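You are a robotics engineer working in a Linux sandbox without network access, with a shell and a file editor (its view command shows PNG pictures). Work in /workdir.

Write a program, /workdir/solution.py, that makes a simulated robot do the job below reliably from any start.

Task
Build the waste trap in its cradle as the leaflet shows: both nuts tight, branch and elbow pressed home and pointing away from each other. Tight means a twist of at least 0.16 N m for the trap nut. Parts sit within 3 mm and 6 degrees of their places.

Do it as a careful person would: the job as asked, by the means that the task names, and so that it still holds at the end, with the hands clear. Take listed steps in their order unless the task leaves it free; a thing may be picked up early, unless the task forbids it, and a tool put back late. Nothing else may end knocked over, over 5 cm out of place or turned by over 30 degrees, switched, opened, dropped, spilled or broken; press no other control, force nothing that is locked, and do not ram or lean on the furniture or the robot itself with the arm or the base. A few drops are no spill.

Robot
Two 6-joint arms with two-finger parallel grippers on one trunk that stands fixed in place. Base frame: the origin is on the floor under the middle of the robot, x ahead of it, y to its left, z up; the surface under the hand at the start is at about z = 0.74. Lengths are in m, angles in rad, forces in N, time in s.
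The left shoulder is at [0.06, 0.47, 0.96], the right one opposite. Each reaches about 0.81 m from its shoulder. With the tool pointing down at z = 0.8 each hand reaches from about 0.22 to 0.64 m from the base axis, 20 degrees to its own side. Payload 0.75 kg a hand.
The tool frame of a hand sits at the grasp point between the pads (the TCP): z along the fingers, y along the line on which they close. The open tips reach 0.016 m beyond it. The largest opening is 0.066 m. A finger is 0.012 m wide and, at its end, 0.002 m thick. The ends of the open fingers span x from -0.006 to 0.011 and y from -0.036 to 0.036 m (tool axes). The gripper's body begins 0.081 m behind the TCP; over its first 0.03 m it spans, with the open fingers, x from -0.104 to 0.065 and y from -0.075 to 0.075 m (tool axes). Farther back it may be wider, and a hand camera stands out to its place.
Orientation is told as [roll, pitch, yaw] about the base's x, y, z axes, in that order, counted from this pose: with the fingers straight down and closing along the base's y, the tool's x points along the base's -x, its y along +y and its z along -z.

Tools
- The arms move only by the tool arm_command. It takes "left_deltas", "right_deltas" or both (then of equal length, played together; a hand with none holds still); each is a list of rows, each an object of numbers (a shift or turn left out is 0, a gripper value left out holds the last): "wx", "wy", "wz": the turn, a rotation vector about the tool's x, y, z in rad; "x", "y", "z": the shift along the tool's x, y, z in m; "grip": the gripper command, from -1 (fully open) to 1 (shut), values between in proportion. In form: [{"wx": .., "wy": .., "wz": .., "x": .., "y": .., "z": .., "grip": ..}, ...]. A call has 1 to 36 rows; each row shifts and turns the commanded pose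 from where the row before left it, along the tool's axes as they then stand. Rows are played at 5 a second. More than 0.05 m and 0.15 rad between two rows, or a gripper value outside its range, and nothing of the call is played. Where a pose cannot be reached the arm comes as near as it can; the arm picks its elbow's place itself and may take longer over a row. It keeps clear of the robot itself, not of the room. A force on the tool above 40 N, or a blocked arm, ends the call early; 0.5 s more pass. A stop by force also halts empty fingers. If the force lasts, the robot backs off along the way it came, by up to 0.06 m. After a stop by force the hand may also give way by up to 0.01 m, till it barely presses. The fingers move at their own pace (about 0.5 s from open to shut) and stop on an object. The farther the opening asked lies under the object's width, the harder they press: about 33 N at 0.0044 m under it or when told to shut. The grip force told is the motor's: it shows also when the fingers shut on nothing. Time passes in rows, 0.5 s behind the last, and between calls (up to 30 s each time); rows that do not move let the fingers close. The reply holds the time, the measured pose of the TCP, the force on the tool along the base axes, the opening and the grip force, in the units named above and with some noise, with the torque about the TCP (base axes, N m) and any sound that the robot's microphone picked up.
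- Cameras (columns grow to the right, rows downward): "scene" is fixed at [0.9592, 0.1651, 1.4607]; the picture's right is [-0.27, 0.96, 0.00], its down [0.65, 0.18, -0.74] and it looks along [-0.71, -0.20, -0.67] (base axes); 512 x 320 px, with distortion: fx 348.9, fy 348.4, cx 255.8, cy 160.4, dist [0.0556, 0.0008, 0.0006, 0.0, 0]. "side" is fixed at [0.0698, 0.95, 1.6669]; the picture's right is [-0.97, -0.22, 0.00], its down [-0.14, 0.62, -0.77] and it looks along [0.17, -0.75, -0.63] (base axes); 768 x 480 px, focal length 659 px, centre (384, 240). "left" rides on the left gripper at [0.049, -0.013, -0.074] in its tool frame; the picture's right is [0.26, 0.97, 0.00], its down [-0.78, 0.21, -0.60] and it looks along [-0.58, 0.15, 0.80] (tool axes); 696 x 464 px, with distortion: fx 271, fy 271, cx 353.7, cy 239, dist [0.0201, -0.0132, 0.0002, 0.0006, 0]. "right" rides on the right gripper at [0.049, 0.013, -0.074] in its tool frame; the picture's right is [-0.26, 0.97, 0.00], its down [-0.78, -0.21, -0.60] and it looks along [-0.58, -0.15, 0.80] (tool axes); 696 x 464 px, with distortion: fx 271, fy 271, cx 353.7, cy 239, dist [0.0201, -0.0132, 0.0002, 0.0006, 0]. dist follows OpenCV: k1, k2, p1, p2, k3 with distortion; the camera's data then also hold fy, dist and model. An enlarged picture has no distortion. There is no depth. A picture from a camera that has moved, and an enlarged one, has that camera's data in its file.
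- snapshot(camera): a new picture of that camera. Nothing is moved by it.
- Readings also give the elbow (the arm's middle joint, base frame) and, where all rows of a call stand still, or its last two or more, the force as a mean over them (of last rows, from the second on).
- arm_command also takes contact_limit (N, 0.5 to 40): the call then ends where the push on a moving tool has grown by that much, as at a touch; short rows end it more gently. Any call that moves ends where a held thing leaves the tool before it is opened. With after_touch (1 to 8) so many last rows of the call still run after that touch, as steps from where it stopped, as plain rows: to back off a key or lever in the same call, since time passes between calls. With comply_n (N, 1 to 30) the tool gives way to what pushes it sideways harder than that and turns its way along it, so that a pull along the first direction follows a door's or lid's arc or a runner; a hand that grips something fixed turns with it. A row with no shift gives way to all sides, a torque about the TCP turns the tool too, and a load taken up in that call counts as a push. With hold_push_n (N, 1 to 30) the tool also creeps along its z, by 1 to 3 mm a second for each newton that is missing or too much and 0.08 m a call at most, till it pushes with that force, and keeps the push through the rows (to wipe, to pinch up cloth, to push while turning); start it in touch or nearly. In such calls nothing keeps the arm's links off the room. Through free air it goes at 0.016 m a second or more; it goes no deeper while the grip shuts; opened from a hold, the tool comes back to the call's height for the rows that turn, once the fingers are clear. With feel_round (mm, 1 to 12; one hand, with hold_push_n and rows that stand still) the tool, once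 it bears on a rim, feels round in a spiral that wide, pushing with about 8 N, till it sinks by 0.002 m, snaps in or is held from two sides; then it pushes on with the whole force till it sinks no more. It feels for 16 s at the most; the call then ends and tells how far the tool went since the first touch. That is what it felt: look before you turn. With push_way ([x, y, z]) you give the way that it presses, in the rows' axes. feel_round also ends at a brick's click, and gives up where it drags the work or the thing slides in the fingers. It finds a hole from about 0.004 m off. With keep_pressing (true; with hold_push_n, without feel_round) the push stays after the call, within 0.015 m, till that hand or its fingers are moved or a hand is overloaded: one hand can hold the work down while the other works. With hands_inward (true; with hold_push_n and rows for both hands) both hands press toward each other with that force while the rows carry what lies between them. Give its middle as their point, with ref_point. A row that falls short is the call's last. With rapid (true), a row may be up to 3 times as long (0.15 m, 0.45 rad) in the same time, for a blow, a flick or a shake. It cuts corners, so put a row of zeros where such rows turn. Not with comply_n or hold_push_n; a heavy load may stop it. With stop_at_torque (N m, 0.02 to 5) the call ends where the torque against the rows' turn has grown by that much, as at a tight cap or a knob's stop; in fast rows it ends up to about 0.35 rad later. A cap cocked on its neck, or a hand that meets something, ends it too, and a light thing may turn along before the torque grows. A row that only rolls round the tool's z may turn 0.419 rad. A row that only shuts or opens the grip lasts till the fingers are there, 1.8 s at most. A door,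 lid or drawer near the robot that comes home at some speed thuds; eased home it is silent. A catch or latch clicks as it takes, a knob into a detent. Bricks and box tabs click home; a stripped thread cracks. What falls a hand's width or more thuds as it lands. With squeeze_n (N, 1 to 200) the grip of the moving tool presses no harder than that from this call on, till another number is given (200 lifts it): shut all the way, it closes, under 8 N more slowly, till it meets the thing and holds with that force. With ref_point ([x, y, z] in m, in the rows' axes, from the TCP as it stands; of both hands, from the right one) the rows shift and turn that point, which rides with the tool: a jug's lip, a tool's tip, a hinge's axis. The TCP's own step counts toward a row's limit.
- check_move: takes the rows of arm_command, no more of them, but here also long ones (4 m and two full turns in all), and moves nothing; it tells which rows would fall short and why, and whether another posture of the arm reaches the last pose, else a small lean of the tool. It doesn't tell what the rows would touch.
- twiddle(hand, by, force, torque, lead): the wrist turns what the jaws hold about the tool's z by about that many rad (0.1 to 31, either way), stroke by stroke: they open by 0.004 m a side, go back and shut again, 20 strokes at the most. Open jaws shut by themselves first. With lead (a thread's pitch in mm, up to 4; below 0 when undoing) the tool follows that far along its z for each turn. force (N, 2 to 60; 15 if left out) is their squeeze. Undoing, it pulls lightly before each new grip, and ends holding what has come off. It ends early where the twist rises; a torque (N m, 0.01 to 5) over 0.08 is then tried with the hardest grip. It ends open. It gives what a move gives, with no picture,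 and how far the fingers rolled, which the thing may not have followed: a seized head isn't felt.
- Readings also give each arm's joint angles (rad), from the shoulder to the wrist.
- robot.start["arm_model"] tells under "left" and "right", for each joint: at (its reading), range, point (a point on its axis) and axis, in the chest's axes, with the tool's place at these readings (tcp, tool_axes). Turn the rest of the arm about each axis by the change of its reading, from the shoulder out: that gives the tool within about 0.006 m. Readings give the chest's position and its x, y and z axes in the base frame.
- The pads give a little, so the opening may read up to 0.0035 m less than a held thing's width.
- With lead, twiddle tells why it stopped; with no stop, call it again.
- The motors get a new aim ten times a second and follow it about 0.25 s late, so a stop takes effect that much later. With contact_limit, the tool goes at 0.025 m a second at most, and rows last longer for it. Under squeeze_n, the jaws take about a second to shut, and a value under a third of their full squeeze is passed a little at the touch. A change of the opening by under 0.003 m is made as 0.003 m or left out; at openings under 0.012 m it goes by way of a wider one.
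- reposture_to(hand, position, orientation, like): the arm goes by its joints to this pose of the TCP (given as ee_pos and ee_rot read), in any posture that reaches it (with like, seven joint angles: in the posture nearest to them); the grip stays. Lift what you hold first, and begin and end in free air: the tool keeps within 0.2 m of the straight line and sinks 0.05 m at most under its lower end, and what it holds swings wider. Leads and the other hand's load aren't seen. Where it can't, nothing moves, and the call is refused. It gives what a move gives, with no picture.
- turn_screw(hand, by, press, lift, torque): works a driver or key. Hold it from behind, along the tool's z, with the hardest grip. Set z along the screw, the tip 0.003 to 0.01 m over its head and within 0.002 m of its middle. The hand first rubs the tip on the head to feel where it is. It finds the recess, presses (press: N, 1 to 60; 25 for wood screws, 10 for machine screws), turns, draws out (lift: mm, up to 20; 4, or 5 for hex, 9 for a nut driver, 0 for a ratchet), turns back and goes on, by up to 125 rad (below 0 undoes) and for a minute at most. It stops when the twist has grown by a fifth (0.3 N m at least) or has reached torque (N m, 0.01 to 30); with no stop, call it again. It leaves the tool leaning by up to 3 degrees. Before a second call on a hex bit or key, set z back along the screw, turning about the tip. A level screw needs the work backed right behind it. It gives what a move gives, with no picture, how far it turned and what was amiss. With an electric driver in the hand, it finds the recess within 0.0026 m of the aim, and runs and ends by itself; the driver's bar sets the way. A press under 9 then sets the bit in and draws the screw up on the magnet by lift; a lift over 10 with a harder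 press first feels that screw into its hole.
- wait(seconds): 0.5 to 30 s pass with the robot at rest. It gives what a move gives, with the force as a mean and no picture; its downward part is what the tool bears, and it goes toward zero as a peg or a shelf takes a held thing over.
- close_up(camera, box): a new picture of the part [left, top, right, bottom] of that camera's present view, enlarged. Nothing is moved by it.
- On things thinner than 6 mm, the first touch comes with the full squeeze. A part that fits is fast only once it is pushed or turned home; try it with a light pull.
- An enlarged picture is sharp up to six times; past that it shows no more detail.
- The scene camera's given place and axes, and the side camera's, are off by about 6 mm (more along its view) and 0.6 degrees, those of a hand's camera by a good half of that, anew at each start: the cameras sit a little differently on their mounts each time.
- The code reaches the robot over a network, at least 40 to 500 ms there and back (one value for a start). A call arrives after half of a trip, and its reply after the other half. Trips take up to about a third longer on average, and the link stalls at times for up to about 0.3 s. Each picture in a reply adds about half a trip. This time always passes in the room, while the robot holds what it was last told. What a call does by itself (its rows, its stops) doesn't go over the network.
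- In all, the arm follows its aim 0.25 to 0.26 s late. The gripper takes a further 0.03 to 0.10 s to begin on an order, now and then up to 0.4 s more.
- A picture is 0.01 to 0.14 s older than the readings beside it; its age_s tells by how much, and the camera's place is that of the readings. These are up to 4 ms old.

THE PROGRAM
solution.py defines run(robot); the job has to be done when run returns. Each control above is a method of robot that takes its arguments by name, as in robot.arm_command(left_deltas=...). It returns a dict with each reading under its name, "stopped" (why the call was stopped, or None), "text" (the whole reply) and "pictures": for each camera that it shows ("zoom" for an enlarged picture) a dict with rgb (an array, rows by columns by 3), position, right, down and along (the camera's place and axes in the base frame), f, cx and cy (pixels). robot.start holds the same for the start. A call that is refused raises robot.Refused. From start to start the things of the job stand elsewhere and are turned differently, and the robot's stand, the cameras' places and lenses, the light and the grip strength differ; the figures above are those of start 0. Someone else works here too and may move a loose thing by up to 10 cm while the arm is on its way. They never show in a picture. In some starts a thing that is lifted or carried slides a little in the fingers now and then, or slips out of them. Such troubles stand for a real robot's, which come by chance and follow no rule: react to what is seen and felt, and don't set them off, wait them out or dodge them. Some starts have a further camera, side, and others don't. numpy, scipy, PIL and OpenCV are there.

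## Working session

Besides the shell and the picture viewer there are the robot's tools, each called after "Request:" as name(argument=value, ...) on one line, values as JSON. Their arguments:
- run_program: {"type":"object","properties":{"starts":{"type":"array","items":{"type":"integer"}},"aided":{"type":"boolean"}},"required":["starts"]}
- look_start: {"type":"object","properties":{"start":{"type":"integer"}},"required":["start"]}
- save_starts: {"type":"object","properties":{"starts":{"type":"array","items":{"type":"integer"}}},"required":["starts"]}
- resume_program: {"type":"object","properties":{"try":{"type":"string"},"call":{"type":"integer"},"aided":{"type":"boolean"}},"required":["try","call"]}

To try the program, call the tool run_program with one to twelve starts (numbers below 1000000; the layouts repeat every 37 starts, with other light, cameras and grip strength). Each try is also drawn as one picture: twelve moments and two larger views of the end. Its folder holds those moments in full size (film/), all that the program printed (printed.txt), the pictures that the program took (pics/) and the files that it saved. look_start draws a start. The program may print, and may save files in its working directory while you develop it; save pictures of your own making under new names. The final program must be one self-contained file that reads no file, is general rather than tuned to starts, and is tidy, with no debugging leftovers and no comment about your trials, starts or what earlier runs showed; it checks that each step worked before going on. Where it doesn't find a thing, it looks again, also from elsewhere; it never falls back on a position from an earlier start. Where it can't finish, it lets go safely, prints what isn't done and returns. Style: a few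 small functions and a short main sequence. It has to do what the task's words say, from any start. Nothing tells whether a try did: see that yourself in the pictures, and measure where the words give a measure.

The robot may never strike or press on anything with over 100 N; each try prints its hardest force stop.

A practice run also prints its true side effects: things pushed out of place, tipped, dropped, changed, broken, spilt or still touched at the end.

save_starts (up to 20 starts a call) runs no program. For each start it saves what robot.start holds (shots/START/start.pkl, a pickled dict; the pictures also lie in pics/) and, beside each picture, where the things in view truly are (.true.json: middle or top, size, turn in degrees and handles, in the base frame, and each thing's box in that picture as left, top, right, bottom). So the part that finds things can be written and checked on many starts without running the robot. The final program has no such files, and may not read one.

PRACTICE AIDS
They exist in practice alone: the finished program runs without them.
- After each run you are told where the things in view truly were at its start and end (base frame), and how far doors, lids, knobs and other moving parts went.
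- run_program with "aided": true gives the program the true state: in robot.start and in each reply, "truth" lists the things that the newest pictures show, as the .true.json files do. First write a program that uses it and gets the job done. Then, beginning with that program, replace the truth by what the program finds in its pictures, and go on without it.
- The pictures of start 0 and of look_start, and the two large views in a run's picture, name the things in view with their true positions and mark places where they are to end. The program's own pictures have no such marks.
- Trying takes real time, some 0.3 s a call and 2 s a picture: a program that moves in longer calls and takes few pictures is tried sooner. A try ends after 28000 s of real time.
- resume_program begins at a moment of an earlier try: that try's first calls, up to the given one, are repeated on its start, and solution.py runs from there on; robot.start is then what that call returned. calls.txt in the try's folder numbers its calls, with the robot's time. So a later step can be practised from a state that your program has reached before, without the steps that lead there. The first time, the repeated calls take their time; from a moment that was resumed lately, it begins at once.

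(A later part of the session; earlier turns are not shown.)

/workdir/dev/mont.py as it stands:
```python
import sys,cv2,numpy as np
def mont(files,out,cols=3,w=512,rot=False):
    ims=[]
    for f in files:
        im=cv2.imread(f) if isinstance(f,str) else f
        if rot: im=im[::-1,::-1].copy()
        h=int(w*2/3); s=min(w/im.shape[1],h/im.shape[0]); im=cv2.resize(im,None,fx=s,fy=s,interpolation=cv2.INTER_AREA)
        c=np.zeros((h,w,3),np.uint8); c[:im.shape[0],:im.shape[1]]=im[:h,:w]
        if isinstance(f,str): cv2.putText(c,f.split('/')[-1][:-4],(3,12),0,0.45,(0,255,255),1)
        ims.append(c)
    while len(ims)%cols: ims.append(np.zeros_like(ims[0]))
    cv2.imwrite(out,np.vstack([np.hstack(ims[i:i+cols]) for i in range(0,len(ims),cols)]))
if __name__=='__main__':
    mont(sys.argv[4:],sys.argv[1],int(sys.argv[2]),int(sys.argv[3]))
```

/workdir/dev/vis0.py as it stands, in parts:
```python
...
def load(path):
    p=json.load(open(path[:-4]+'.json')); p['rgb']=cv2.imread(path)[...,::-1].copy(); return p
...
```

```bash
cd /workdir && cat dev/an3.py && python3 dev/an3.py | tail -8; cat dev/autofit.py | head -60; cat dev/x_grip.py; ls runs/*
```

```text
import sys,pickle; sys.path.insert(0,'dev')
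exec(open('src/00_geometry.py').read()+open('src/30_kinematics.py').read())
from scipy.optimize import least_squares
np.set_printoptions(precision=2,suppress=True,linewidth=200)
def toolT(r,h): return pose(Rotation.from_euler('xyz',r[h+'_ee_rot']).as_matrix(),r[h+'_ee_pos'])@TOOL_DOWN
data=[]
def add(pic,T,gap,h,grp):
    g=cv2.GaussianBlur(pic['rgb'].astype(np.float32).max(2),(0,0),1); m=(g<0.42*np.percentile(g,75)).astype(np.uint8)
    n,lab=cv2.connectedComponents(m); m=np.isin(lab,[l for l in set(lab[-3])|set(lab[250:,3])|set(lab[250:,-4]) if l])
    sd=ndimage.distance_transform_edt(~m)-ndimage.distance_transform_edt(m); sd-=0.5*np.sign(sd)
    C=inv(T)@pose(Rotation.from_matrix(np.c_[pic['right'],pic['down'],pic['along']]).as_matrix(),pic['position'])
    data.append((ndimage.gaussian_filter(sd,1),C,pic['f'],np.array([pic['cx'],pic['cy']])-.5,gap,grp))
log=pickle.load(open('runs/011_start0/log.pkl','rb'))
for i in range(37):
    s=pickle.load(open(f'shots/{i}/start.pkl','rb'))
    for j,h in enumerate(('left','right')): add(s['pictures'][h],toolT(s,h),0.066,h,2*i+j)
for k,(h,r) in enumerate(log[:12]):
    if r['gap']>0.01:
        pic=r['pictures']['zoom']; j=h=='right'; Cw=pose(np.c_[pic['right'],pic['down'],pic['along']],pic['position']); add(pic,Cw@inv(data[int(j)][1]),r['gap'],h,int(j))

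Cs=np.array([d[1] for d in data[:74]]); print('mount',Cs[::2,:3].mean(0).round(4).tolist(),Cs[1::2,:3].mean(0).round(4).tolist(),'std',Cs[::2,:3].std(0).max(0)*1000,Cs[1::2,:3].std(0).max(0)*1000)
M=[pose(Rotation.from_matrix(Cs[j::2,:3,:3].mean(0)).as_matrix(),Cs[j::2,:3,3].mean(0)) for j in(0,1)]
def pts(p,gap):
    a0,a1,b0,t,b1,c=p[:6]; f=np.linspace(.05,1,8)[:,None]
    P=np.vstack([np.array([a0,0,16])*(1-f)+np.array([b0,0,-6])*f,np.array([a1,t,16])*(1-f)+np.array([b1,c,-6])*f,np.linspace([a0+1,0,16],[a1-1,0,16],3)])*MM+[0,gap/2,0]
    return np.vstack([P,P*[1,-1,1]])

def r1(p,o,d):
    sd,C,f,c,gap,g=d; Q=apply(inv(M[g%2]),pts(p,gap)-o*MM); uv=f*Q[:,:2]/Q[:,2:]+c
    return ndimage.map_coordinates(sd,uv[:,::-1].T,order=1,mode='nearest')
p=np.array([-3,3,-10,2,10,8.]); off=np.zeros((74,3))
for it in range(12):
    for g in range(74):
        ds=[d for d in data if d[5]==g]
        off[g]=least_squares(lambda o:np.r_[np.concatenate([r1(p,o,d) for d in ds]),o/3],off[g].clip(-8,8),loss='soft_l1',diff_step=None,bounds=(-12,12)).x
    e=np.array([np.sqrt((r1(p,off[d[5]],d)**2).mean()) for d in data]); good=e<max(1.2,np.median(e)*1.5)
    m=off[good[:74]].mean(0)*[1,0,1]; off-=m
    p=least_squares(lambda q:np.concatenate([r1(q,off[d[5]],d)*(3 if i>73 else 1) for i,d in enumerate(data) if good[i] or i>73]),p,loss='soft_l1').x
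print(p,'m',m,'mean',off[::2][good[:74:2]].mean(0),off[1::2][good[1:74:2]].mean(0),'std',off[good[:74]].std(0),'start0',off[:2]); print(np.sort(e)[::8],e[74:])
print(np.median([r1(p,off[d[5]],d) for d in data[1:74:2]],0))
ims=[]
for i in (0,1,2,3,5,8,76,82):
    sd,C,f,c,gap,g=data[i]; Q=apply(inv(M[g%2]),pts(p,gap)-off[g]*MM); uv=f*Q[:,:2]/Q[:,2:]+c
    im=cv2.resize(cv2.cvtColor((np.clip(sd+1,0,2)*110).astype(np.uint8),cv2.COLOR_GRAY2BGR),None,fx=2,fy=2)
    for u in uv: cv2.circle(im,tuple((u*2+.5).astype(int)),2,(0,0,255),-1)
    ims.append(im[280:680,400:1000])
from mont import mont; mont(ims,'pics/a.png',4,400)
mount [[0.256, -0.7758, -0.5767, 0.0485], [0.9667, 0.2055, 0.1527, -0.0128], [-0.0, -0.5965, 0.8026, -0.0738]] [[-0.2559, -0.7758, -0.5767, 0.0488], [0.9667, -0.2053, -0.1528, 0.0127], [0.0001, -0.5966, 0.8025, -0.0734]] std [0.99 1.04 0.98 0.68] [1.01 1.03 0.96 0.75]
[-0.25  8.33 -4.23  1.9  13.58  9.53] m [-0.11  0.    0.32] mean [0.13 0.56 0.02] [-0.12 -0.11 -0.02] std [2.56 2.16 3.5 ] start0 [[ 0.5  -0.79 -3.95]
 [ 0.04 -0.58  4.76]]
[0.45 0.66 0.78 0.82 1.03 1.19 1.37 1.56 1.73 2.12 3.58] [0.78 0.82 1.05 1.92 0.81 0.66 0.8  1.09 3.22 0.66]
[-0.53 -0.66 -0.27 -0.13  0.18  0.47  0.69  1.05 -0.49 -0.51 -0.45 -0.81 -0.57 -0.4  -0.35 -0.32 -0.18 -0.06 -0.09  0.93  0.2   0.13 -0.07 -0.2  -0.31 -0.47 -0.69  0.06  0.14  0.17  0.26  0.26  0.28
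  0.27  0.19  1.88  1.83  2.  ]
import sys,pickle,os; sys.path.insert(0,'dev')
from vis0 import *; from mont import mont
np.set_printoptions(precision=2,suppress=True,linewidth=200)
Z=(0,0,1);O=(0,0,0)
f=lambda r,*n:[f'runs/{r:03d}_start0/pics/{i:03d}_zoom.png' for i in n]
def sock(p): return [(p['ri'],0),(p['r0'],0),(p['r0'],p['h1']-.8),(p['rr'],p['h1']),(p['rr'],p['h2']),(p['r0'],p['h2']+1),(p['r0'],p['h3'])]
def branch(p):
    a=np.radians(p['ang'])
    return [(sock(p)+[(p['rb'],p['h3']),(p['rb'],p['hc']),(26,p['hc']),(26,64),(p['rt'],64),(p['rt'],22),(p['ri'],22)],O,Z,True),
        ([(0,20),(8.5,20),(6.5,p['L']),(0,p['L'])],(0,0,p['hs']),(np.cos(a),0,np.sin(a)),True)]
def elbow(p):
    Rb=p['Rb'];h0=p['H']-Rb
    arc=[([(0,-2.8),(p['rb'],-2.8),(p['rb'],2.8),(0,2.8)],(Rb*(1-np.cos(t)),0,h0+Rb*np.sin(t)),(np.sin(t),0,np.cos(t)),False) for t in (np.arange(12)+.5)/12*np.pi/2]
    return [(sock(p)+[(p['ri'],p['h3'])],O,Z,True),([(p['oi'],p['x0']),(p['oo'],p['x0']),(p['oo'],p['x1']),(p['oi'],p['x1'])],(0,0,p['H']),(1,0,0),True)]+arc
def nut(p): return [([(p['rb'],23-p['h']),(27.6,23-p['h']),(27.6,23),(p['rc'],23),(p['ri'],p['hc']),(p['ri'],19.5),(p['rb'],19.5)],O,Z,True)]
def washer(p): return [([(p['rib'],0),(24,0),(24,p['h']),(p['rc'],p['h']),(p['ri'],p['h']-1),(p['ri'],1)],O,Z,True)]
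def pipe(p): return [([(p['ri'],0),(p['rc'],0),(20,p['c']),(20,105-p['c']),(p['rc'],105),(p['ri'],105)],O,Z,True)]
def bend(p): return [([(p['ri'],-p['d']),(p['rs'],-p['d']),(p['rs'],-p['h2']),(p['rc'],-p['h2']),(p['rc'],-p['h1']),(p['rt'],-p['h1']),(p['rt'],-p['c']),(p['ro'],0),(p['ri'],0)],(0,y,0),Z,True) for y in(45,-45)]
S0=dict(ri=21.3,r0=24,h1=3,h2=8,h3=20,rr=25)
SET=dict(branch=(branch,dict(S0,rb=22.5,hc=53.5,rt=20,L=62.4,hs=24.2,ang=31),[0.224,0.03,0.777],f(10,25,29,32,35)+f(6,8,10,50),None),
 elbow=(elbow,dict(S0,h3=20,Rb=27,H=46.5,rb=22.7,oi=20.4,oo=23.5,x0=26,x1=44),[0.327,-0.232,0.782],f(8,4,8,11,17)+f(6,14,37),np.c_[[-.63,.255,.73],[-.375,-.927,0],[-.68,.27,-.68]]),
 nut=(nut,dict(h=23,rb=24,rc=21.3,ri=20.4,hc=22),[0.488,-0.234,0.769],f(10,17,21)+f(8,21)+f(6,40,34),np.eye(3)),
 washer=(washer,dict(rib=21,rc=21,ri=20.3,h=6.5),[0.29,0.15,0.771],f(10,42,45)+f(6,53,26),np.eye(3)),
 pipe=(pipe,dict(ri=17,rc=19.3,c=1),[0.421,0.192,0.81],f(10,49,52)+f(3,4),np.eye(3)),
 bend=(bend,dict(ri=21,d=26,rs=18.5,h2=38,rc=27,h1=30,rt=23.6,c=.1,ro=23.4),[0.4,0,0.844],f(10,4,7,11,14)+f(6,45,18,22)+f(3,4,5),np.eye(3)))
name=sys.argv[1]; fun,p,c,files,Rs=SET[name]; c=np.array(c); sh=Shape(fun(p)); mid=(sh.lo+sh.hi)/2
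V=[View(load(x)) for x in files]
if Rs is None: Ts=pickle.load(open('dev/pose_branch.pkl','rb'))
else:
    if name=='elbow': z=unit([-.5,.51,-.7]); x=unit([-.67,.29,.68]); x=unit(x-z*(x@z)); Rs=np.c_[x,np.cross(z,x),z]
    Ts=[]
    for v in V:
        r=[fit(v,sh,frame(Rs,c-Rs@mid+v.T[:3,:2]@[dx,dy]),prior=(0.004,0.03),sigs=(16,10,6,4,3),its=2) for dx in np.arange(-2,3)*.005 for dy in np.arange(-2,3)*.005]; r.sort(key=lambda r:-r[1]); Ts.append(r[0][0])
keys=list(p)
from scipy.spatial import cKDTree
for sig in (5,4,4,3,3,2,2):
    sh=Shape(fun(p)); Ts=[fit(v,sh,T,sigs=(sig,))[0] for v,T in zip(V,Ts)]
    alt=[Shape(fun({**p,k:p[k]+0.02}),grid=False) for k in keys]; A=[];b=[];w0=[];sc=[]
    for vi,(v,T) in enumerate(zip(V,Ts)):
        P,Tn,ID=visible(sh,T,v); Pw=apply(T,P); uv,n,d,w=search(v,Pw,Tn@T[:3,:3].T,sig); sc.append(w.mean())
        Q=apply(inv(v.T),Pw); g=np.c_[n,-(n*Q[:,:2]).sum(1)/Q[:,2]]*(v.f/Q[:,2:])@v.T[:3,:3].T
        a=np.zeros((len(P),6*len(V)+len(keys))); a[:,6*vi:6*vi+6]=np.c_[g,np.cross(Pw-apply(T,mid),g)]
        for k,s2 in enumerate(alt):
            P2=s2.edges(apply(inv(T),v.T[:3,3]))[0]; dd,j=cKDTree(P2).query(P); a[:,6*len(V)+k]=np.where(dd<6e-5,((P2[j]-P)@T[:3,:3].T*g).sum(1)/0.02,0)
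        A.append(a);b.append(d);w0.append(w)
    A=np.vstack(A);b=np.concatenate(b);w=w0=np.concatenate(w0)
    for it in range(6):
        x=np.linalg.solve((A.T*w)@A+np.diag([1e-3]*6*len(V)+[8.]*len(keys)),(A.T*w)@b); w=w0/(1+((b-A@x)/(sig/2))**2)
    p={k:p[k]+d for k,d in zip(keys,x[6*len(V):])}
print(name,{k:round(float(v),2) for k,v in p.items()},np.array(sc))
print('  dpos',[tuple(((apply(T,mid)-c)*1000).round().astype(int).tolist()) for T in Ts])
pickle.dump(Ts,open(f'dev/pose2_{name}.pkl','wb'))
for i,(v,T) in enumerate(zip(V,Ts)): cv2.imwrite(f'pics/fit_{name}{i}.png',draw(v,[(sh,T)]))
import pickle
def run(robot):
    r=robot.start; log=[]
    def to(h,T):
        return robot.reposture_to(hand=h,position=T[:3,3].tolist(),orientation=Rotation.from_matrix((T@TOOL_DOWN)[:3,:3]).as_euler('xyz').tolist(),like=r[h+'_joint angles'])
    keep=lambda tag,r: log.append((tag,r))
    for h,s in(('left',1),('right',-1)):
        r=to(h,shift([.33,.2*s,.93])@turn(Y,20*DEG)@TOOL_DOWN)
        for g in(-1,-.45,-.2,.4,1,-1):
            r=robot.arm_command(**{h+'_deltas':[{'grip':g},{}]})
            keep(h,robot.close_up(camera=h,box=[0,0,696,464])); log[-1][1]['gap']=r[h+'_finger_gap']
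        r=to(h,shift([.3,.35*s,1.05])@TOOL_DOWN)
    side=robot.start['pictures']['side']; a=np.array(side['along'])
    for Rt in (np.c_[np.cross(a,unit([.97,.22,0])),a,unit([.97,.22,0])],np.c_[-a,np.cross(unit([.97,.22,0]),-a),unit([.97,.22,0])]):
        T=pose(Rotation.from_matrix(Rt).as_matrix(),[.5,.25,1.1])
        try: r=to('left',T)
        except robot.Refused as e: print(e); continue
        P=apply(T,[0,0,-.09])-side['position']; u,v=[side[c]+side['f']*(P@side[k])/(P@a) for c,k in(('cx','right'),('cy','down'))]
        keep('side',robot.close_up(camera='side',box=[int(u-160),int(v-100),int(u+160),int(v+100)])); log[-1][1]['r']=r
    pickle.dump(log,open('log.pkl','wb'))
runs/003_start0:
calls.txt
film
film.png
pics
printed.txt
solution.py

runs/004_start0:
pics

runs/005_start0:
calls.txt
film
film.png
pics
printed.txt
solution.py

runs/006_start0:
calls.txt
film
film.png
pics
printed.txt
solution.py

runs/007_start0:
calls.txt
film
film.png
log.pkl
pics
printed.txt
solution.py

runs/008_start0:
calls.txt
film
film.png
pics
printed.txt
solution.py

runs/009_start0:
calls.txt
film
film.png
log.txt
pics
printed.txt
solution.py

runs/010_start0:
calls.txt
film
film.png
log.txt
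pics
printed.txt
solution.py

runs/011_start0:
calls.txt
film
film.png
log.pkl
pics
printed.txt
solution.py
```

View /workdir/start0/pics/000_scene.png

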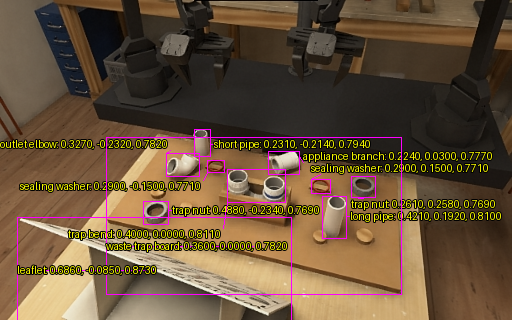

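View /workdir/start0/pics/000_left.png

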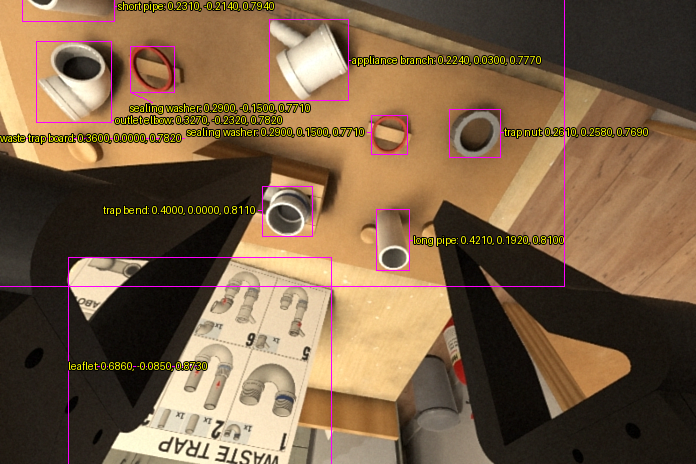

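View /workdir/start0/pics/000_side.png

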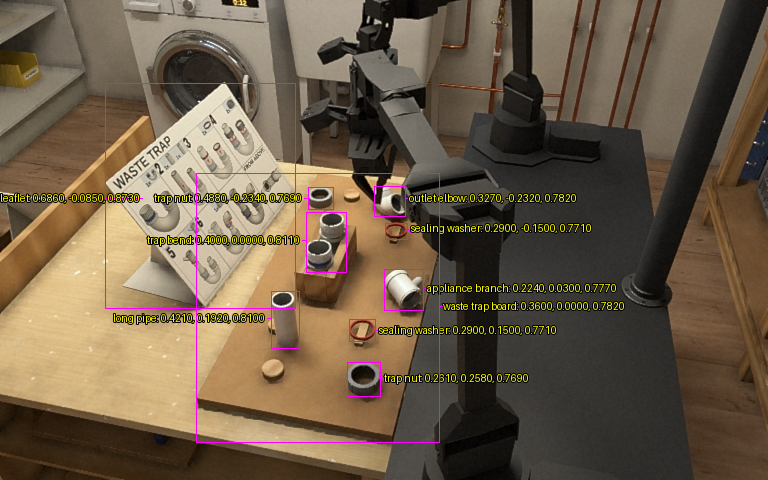

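```bash
cd /workdir && ls runs/003_start0/pics runs/005_start0/pics runs/004_start0/pics | head -60; cat dev/mont.py; python3 -c "
import json;print(json.load(open('shots/3/pics/'+sorted(__import__('os').listdir('shots/3/pics'))[0])))"; ls shots/3/pics; cat shots/3/pics/*scene.true.json | head -c 2500
```

```text
runs/003_start0/pics:
000_left.json
000_left.png
000_right.json
000_right.png
000_scene.json
000_scene.png
000_side.json
000_side.png
001_zoom.json
001_zoom.png
002_zoom.json
002_zoom.png
003_zoom.json
003_zoom.png
004_zoom.json
004_zoom.png
005_zoom.json
005_zoom.png

runs/004_start0/pics:
000_left.json
000_left.png
000_right.json
000_right.png
000_scene.json
000_scene.png
000_side.json
000_side.png

runs/005_start0/pics:
000_left.json
000_left.png
000_right.json
000_right.png
000_scene.json
000_scene.png
000_side.json
000_side.png
003_zoom.json
003_zoom.png
026_right.json
026_right.png
import sys,cv2,numpy as np
def mont(files,out,cols=3,w=512,rot=False):
    ims=[]
    for f in files:
        im=cv2.imread(f) if isinstance(f,str) else f
        if rot: im=im[::-1,::-1].copy()
        h=int(w*2/3); s=min(w/im.shape[1],h/im.shape[0]); im=cv2.resize(im,None,fx=s,fy=s,interpolation=cv2.INTER_AREA)
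        c=np.zeros((h,w,3),np.uint8); c[:im.shape[0],:im.shape[1]]=im[:h,:w]
        if isinstance(f,str): cv2.putText(c,f.split('/')[-1][:-4],(3,12),0,0.45,(0,255,255),1)
        ims.append(c)
    while len(ims)%cols: ims.append(np.zeros_like(ims[0]))
    cv2.imwrite(out,np.vstack([np.hstack(ims[i:i+cols]) for i in range(0,len(ims),cols)]))
if __name__=='__main__':
    mont(sys.argv[4:],sys.argv[1],int(sys.argv[2]),int(sys.argv[3]))
{'position': [0.2349, 0.0533, 1.1447], 'right': [-0.2559, 0.9667, 0.0113], 'down': [0.7781, 0.199, 0.5958], 'along': [0.5737, 0.1612, -0.803], 'f': 271.0, 'cx': 353.7, 'cy': 239.0, 'fy': 271.0, 'dist': [0.0201, -0.0132, 0.0002, 0.0006, 0], 'model': 'radial', 'age_s': 0.05}
000_left.json
000_left.png
000_left.true.json
000_right.json
000_right.png
000_right.true.json
000_scene.json
000_scene.png
000_scene.true.json
000_side.json
000_side.png
000_side.true.json
{"time_s": 0.0, "things": [{"name": "long pipe", "centre": [0.424, -0.118, 0.81], "size": [0.04, 0.04, 0.105], "yaw": -15.0, "tilt": 0, "foot_top_z": [0.758, 0.863], "box": [270, 125, 285, 155]}, {"name": "sealing washer", "centre": [0.44, 0.1, 0.771], "size": [0.048, 0.048, 0.007], "yaw": -90.0, "tilt": 0, "foot_top_z": [0.768, 0.775], "box": [226, 194, 244, 210]}, {"name": "short pipe", "centre": [0.436, -0.259, 0.794], "size": [0.04, 0.04, 0.072], "yaw": 91.0, "tilt": 0, "foot_top_z": [0.758, 0.83], "box": [288, 98, 303, 115]}, {"name": "sealing washer", "centre": [0.44, -0.2, 0.771], "size": [0.048, 0.048, 0.007], "yaw": -90.0, "tilt": 0, "foot_top_z": [0.768, 0.775]}, {"name": "trap nut", "centre": [0.476, 0.193, 0.769], "size": [0.056, 0.056, 0.023], "yaw": -81.0, "tilt": 0, "foot_top_z": [0.758, 0.781], "box": [194, 213, 217, 235]}, {"name": "appliance branch", "centre": [0.475,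 0.307, 0.769], "size": [0.085, 0.052, 0.064], "yaw": 52.0, "tilt": 68, "foot_top_z": [0.721, 0.817], "box": [162, 246, 196, 278]}, {"name": "trap nut", "centre": [0.627, -0.091, 0.769], "size": [0.056, 0.056, 0.023], "yaw": -73.0, "tilt": 0, "foot_top_z": [0.758, 0.781], "box": [207, 118, 224, 136]}, {"name": "outlet elbow", "centre": [0.624, -0.44, 0.762], "size": [0.068, 0.048, 0.07], "yaw": -6.0, "tilt": 101, "foot_top_z": [0.726, 0.798], "box": [257, 49, 283, 67]}, {"name": "trap bend", "centre": [0.55, -0.05, 0.811], "size": [0.144, 0.054, 0.104], "yaw": -90.0, "tilt": 0, "foot_top_z": [0.758, 0.863], "box": [211, 112, 246, 157]}, {"name": "waste trap board", "centre": [0.51, -0.05, 0.782], "size": [0.7, 0.34, 0.085], "yaw": -90.0, "tilt": 0, "foot_top_z": [0.74, 0.825], "box": [122, 62, 314, 288]}]}
```

```bash
cd /workdir && python3 dev/mont.py pics/a.png 2 700 runs/003_start0/pics/00[1-4]_zoom.png; python3 - <<'E'
import json
for i in range(37):
    th={}
    for c in ('scene','side','left','right'):
        try: t=json.load(open(f'shots/{i}/pics/000_{c}.true.json'))['things']
        except: continue
        for x in t: th[(x['name'],tuple(x['centre']))]=x
    g=lambda n:[x for k,x in th.items() if k[0]==n]
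    f=lambda x:'%.2f,%.2f%s'%(x['centre'][0],x['centre'][1],'' if x['tilt']==0 else '/t%d,y%d'%(x['tilt'],x['yaw']))+('T' if x['foot_top_z'][0]<.75 and x['tilt']==0 else '')
    print(i,'B',*map(f,g('trap bend')),'L',*map(f,g('long pipe')),'S',*map(f,g('short pipe')),'N',*map(f,g('trap nut')),'Br',*map(f,g('appliance branch')),'E',*map(f,g('outlet elbow')))
E
```

```text
0 B 0.40,0.00 L 0.42,0.19 S 0.23,-0.21 N 0.26,0.26 0.49,-0.23 Br 0.22,0.03/t88,y43 E 0.33,-0.23/t133,y158
1 B 0.40,0.00 L 0.39,0.16 S 0.50,0.06 N 0.24,0.35 0.22,-0.24 Br 0.31,0.07/t88,y176 E 0.46,-0.22/t101,y-61
2 B 0.40,-0.15 L 0.22,0.10 S 0.38,-0.49 N 0.27,0.21/t28,y51 0.51,-0.17 Br 0.40,0.18/t93,y170 E 0.60,-0.48/t101,y10
3 B 0.55,-0.05 L 0.42,-0.12 S 0.44,-0.26 N 0.48,0.19 0.63,-0.09 Br 0.47,0.31/t68,y52 E 0.62,-0.44/t101,y-6
4 B 0.40,0.05 L 0.49,0.34 S 0.29,-0.28 N 0.27,0.10 0.34,-0.18 Br 0.37,0.18/t88,y120 E 0.48,0.05/t133,y-115
5 B 0.45,0.10 L 0.55,0.02 S 0.37,-0.21 N 0.34,0.32 0.28,-0.20 Br 0.55,0.40/t88,y123 E 0.52,-0.24/t133,y76
6 B 0.45,-0.10 L 0.30,0.25 S 0.26,-0.30 N 0.37,0.13 0.33,-0.15 Br 0.52,0.27/t112,y-152 E 0.38,-0.48/t101,y-137
7 B 0.40,-0.05 L 0.23,-0.01 S 0.26,-0.27 N 0.50,0.26 0.49,-0.11 Br 0.28,0.19/t88,y95 E 0.33,-0.33/t133,y-111
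8 B 0.45,0.05 L 0.39,0.34 S 0.32,0.06 N 0.27,0.29 0.27,-0.24 Br 0.53,0.33/t88,y22 E 0.47,-0.27/t121,y127
9 B 0.45,0.10 L 0.55,0.22 S 0.33,0.10 N 0.27,0.27 0.49,-0.02 Br 0.60,0.40/t68,y-96 E 0.27,0.02/t133,y-64
10 B 0.50,0.05 L 0.59,0.22 S 0.62,-0.24 N 0.31,0.21 0.32,-0.28 Br 0.37,0.41/t66,y14 E 0.36,-0.22/t133,y-21
11 B 0.40,0.10 L 0.21,0.26 S 0.40,-0.13 N 0.34,0.39 0.48,-0.16 Br 0.25,0.09/t88,y127 E 0.52,0.09/t133,y100
12 B 0.45,0.10 L 0.26,0.30 S 0.43,-0.02 N 0.38,0.36 0.32,0.11 Br 0.39,0.47/t113,y-174 E 0.55,-0.19/t133,y115
13 B 0.45,0.00 L 0.56,0.12 S 0.36,-0.04 N 0.27,0.24 0.30,-0.34 Br 0.51,0.27/t88,y-27 E 0.36,-0.21/t133,y-134
14 B 0.40,0.05 L 0.31,0.36 S 0.48,0.14 N 0.28,0.07 0.38,-0.09 Br 0.49,0.01/t88,y-81 E 0.45,-0.18/t118,y-7
15 B 0.50,-0.05 L 0.31,0.02 S 0.55,-0.36 N 0.37,0.28 0.41,-0.10 Br 0.61,0.24/t88,y-135 E 0.59,-0.17/t133,y15
16 B 0.45,0.00 L 0.40,0.28 S 0.41,-0.18 N 0.27,0.05 0.52,-0.36/t28,y-159 Br 0.52,0.23/t88,y59 E 0.55,-0.30/t133,y31
17 B 0.40,0.05 L 0.29,0.28 S 0.36,-0.14 N 0.51,0.04 0.23,-0.20 Br 0.47,0.31/t88,y-91 E 0.30,0.10/t133,y-118
18 B 0.40,0.15 L 0.23,0.05 S 0.38,0.01 N 0.50,0.16 0.25,-0.10 Br 0.47,0.46/t88,y153 E 0.24,0.15/t133,y-53
19 B 0.40,0.00 L 0.28,-0.01 S 0.21,-0.07 N 0.38,0.31 0.23,-0.30 Br 0.48,0.30/t88,y81 E 0.52,-0.18/t133,y62
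20 B 0.40,0.00 L 0.21,0.29 S 0.51,-0.16 N 0.40,0.13 0.23,0.01 Br 0.50,0.28/t88,y-28 E 0.40,-0.15/t133,y61
21 B 0.40,0.05 L 0.43,-0.06 S 0.49,-0.24 N 0.23,0.04 0.34,-0.17 Br 0.50,0.34/t88,y12 E 0.23,-0.29/t101,y-73
22 B 0.40,-0.05 L 0.49,0.18 S 0.50,-0.07 N 0.39,0.10 0.24,-0.29 Br 0.38,0.24/t88,y78 E 0.24,-0.06/t133,y-173
23 B 0.55,-0.10 L 0.42,-0.09 S 0.52,-0.39 N 0.39,0.22 0.42,-0.43 Br 0.64,0.16/t88,y160 E 0.65,-0.40/t121,y-2
24 B 0.40,0.00 L 0.37,0.17 S 0.50,-0.24 N 0.50,0.14 0.36,-0.34 Br 0.53,0.30/t88,y-176 E 0.26,0.02/t133,y148
25 B 0.55,0.05 L 0.65,0.17 S 0.40,-0.23 N 0.43,0.33 0.42,0.04 Br 0.53,0.37/t88,y-53 E 0.53,-0.23/t121,y101
26 B 0.40,0.05 L 0.33,0.12 S 0.23,0.06 N 0.50,0.09 0.29,-0.02 Br 0.31,0.35/t88,y17 E 0.42,-0.35/t101,y-68
27 B 0.45,0.10 L 0.33,0.43 S 0.28,-0.11 N 0.43,0.25 0.34,0.06 Br 0.43,0.40/t88,y142 E 0.40,-0.11/t133,y-21
28 B 0.50,-0.05 L 0.60,-0.07 S 0.35,0.03 N 0.46,0.10 0.39,-0.09 Br 0.48,0.28/t87,y45 E 0.36,-0.42/t114,y-58
29 B 0.40,-0.05 L 0.37,0.18 S 0.36,0.06 N 0.29,0.25 0.26,-0.39 Br 0.23,0.00/t88,y-32 E 0.35,-0.27/t133,y-110
30 B 0.40,0.05 L 0.33,0.03 S 0.47,0.16 N 0.40,0.21 0.51,-0.25 Br 0.24,0.36/t88,y91 E 0.34,-0.18/t133,y-44
31 B 0.45,0.10 L 0.46,0.31 S 0.28,0.18 N 0.26,0.11 0.38,-0.26/t30,y-55 Br 0.54,0.13/t88,y-11 E 0.47,-0.21/t99,y177
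32 B 0.40,-0.05 L 0.27,-0.02 S 0.45,-0.38 N 0.33,0.27 0.48,-0.10 Br 0.45,0.30/t113,y125 E 0.48,-0.02/t121,y-10
33 B 0.50,-0.05 L 0.41,-0.06 S 0.32,-0.24 N 0.32,0.20 0.44,-0.33 Br 0.49,0.25/t88,y174 E 0.60,-0.15/t133,y50
34 B 0.40,0.15 L 0.31,0.19 S 0.32,0.13 N 0.50,0.17 0.38,-0.02 Br 0.47,0.53/t70,y-41 E 0.22,-0.24/t101,y-90
35 B 0.40,0.00 L 0.36,0.12 S 0.42,-0.31 N 0.24,-0.04 0.23,-0.30 Br 0.50,0.32/t88,y159 E 0.57,-0.27/t101,y1
36 B 0.45,-0.10 L 0.47,0.10 S 0.25,-0.30 N 0.29,0.17 0.34,-0.15 Br 0.56,0.15/t88,y-87 E 0.36,-0.49/t101,y-11
```

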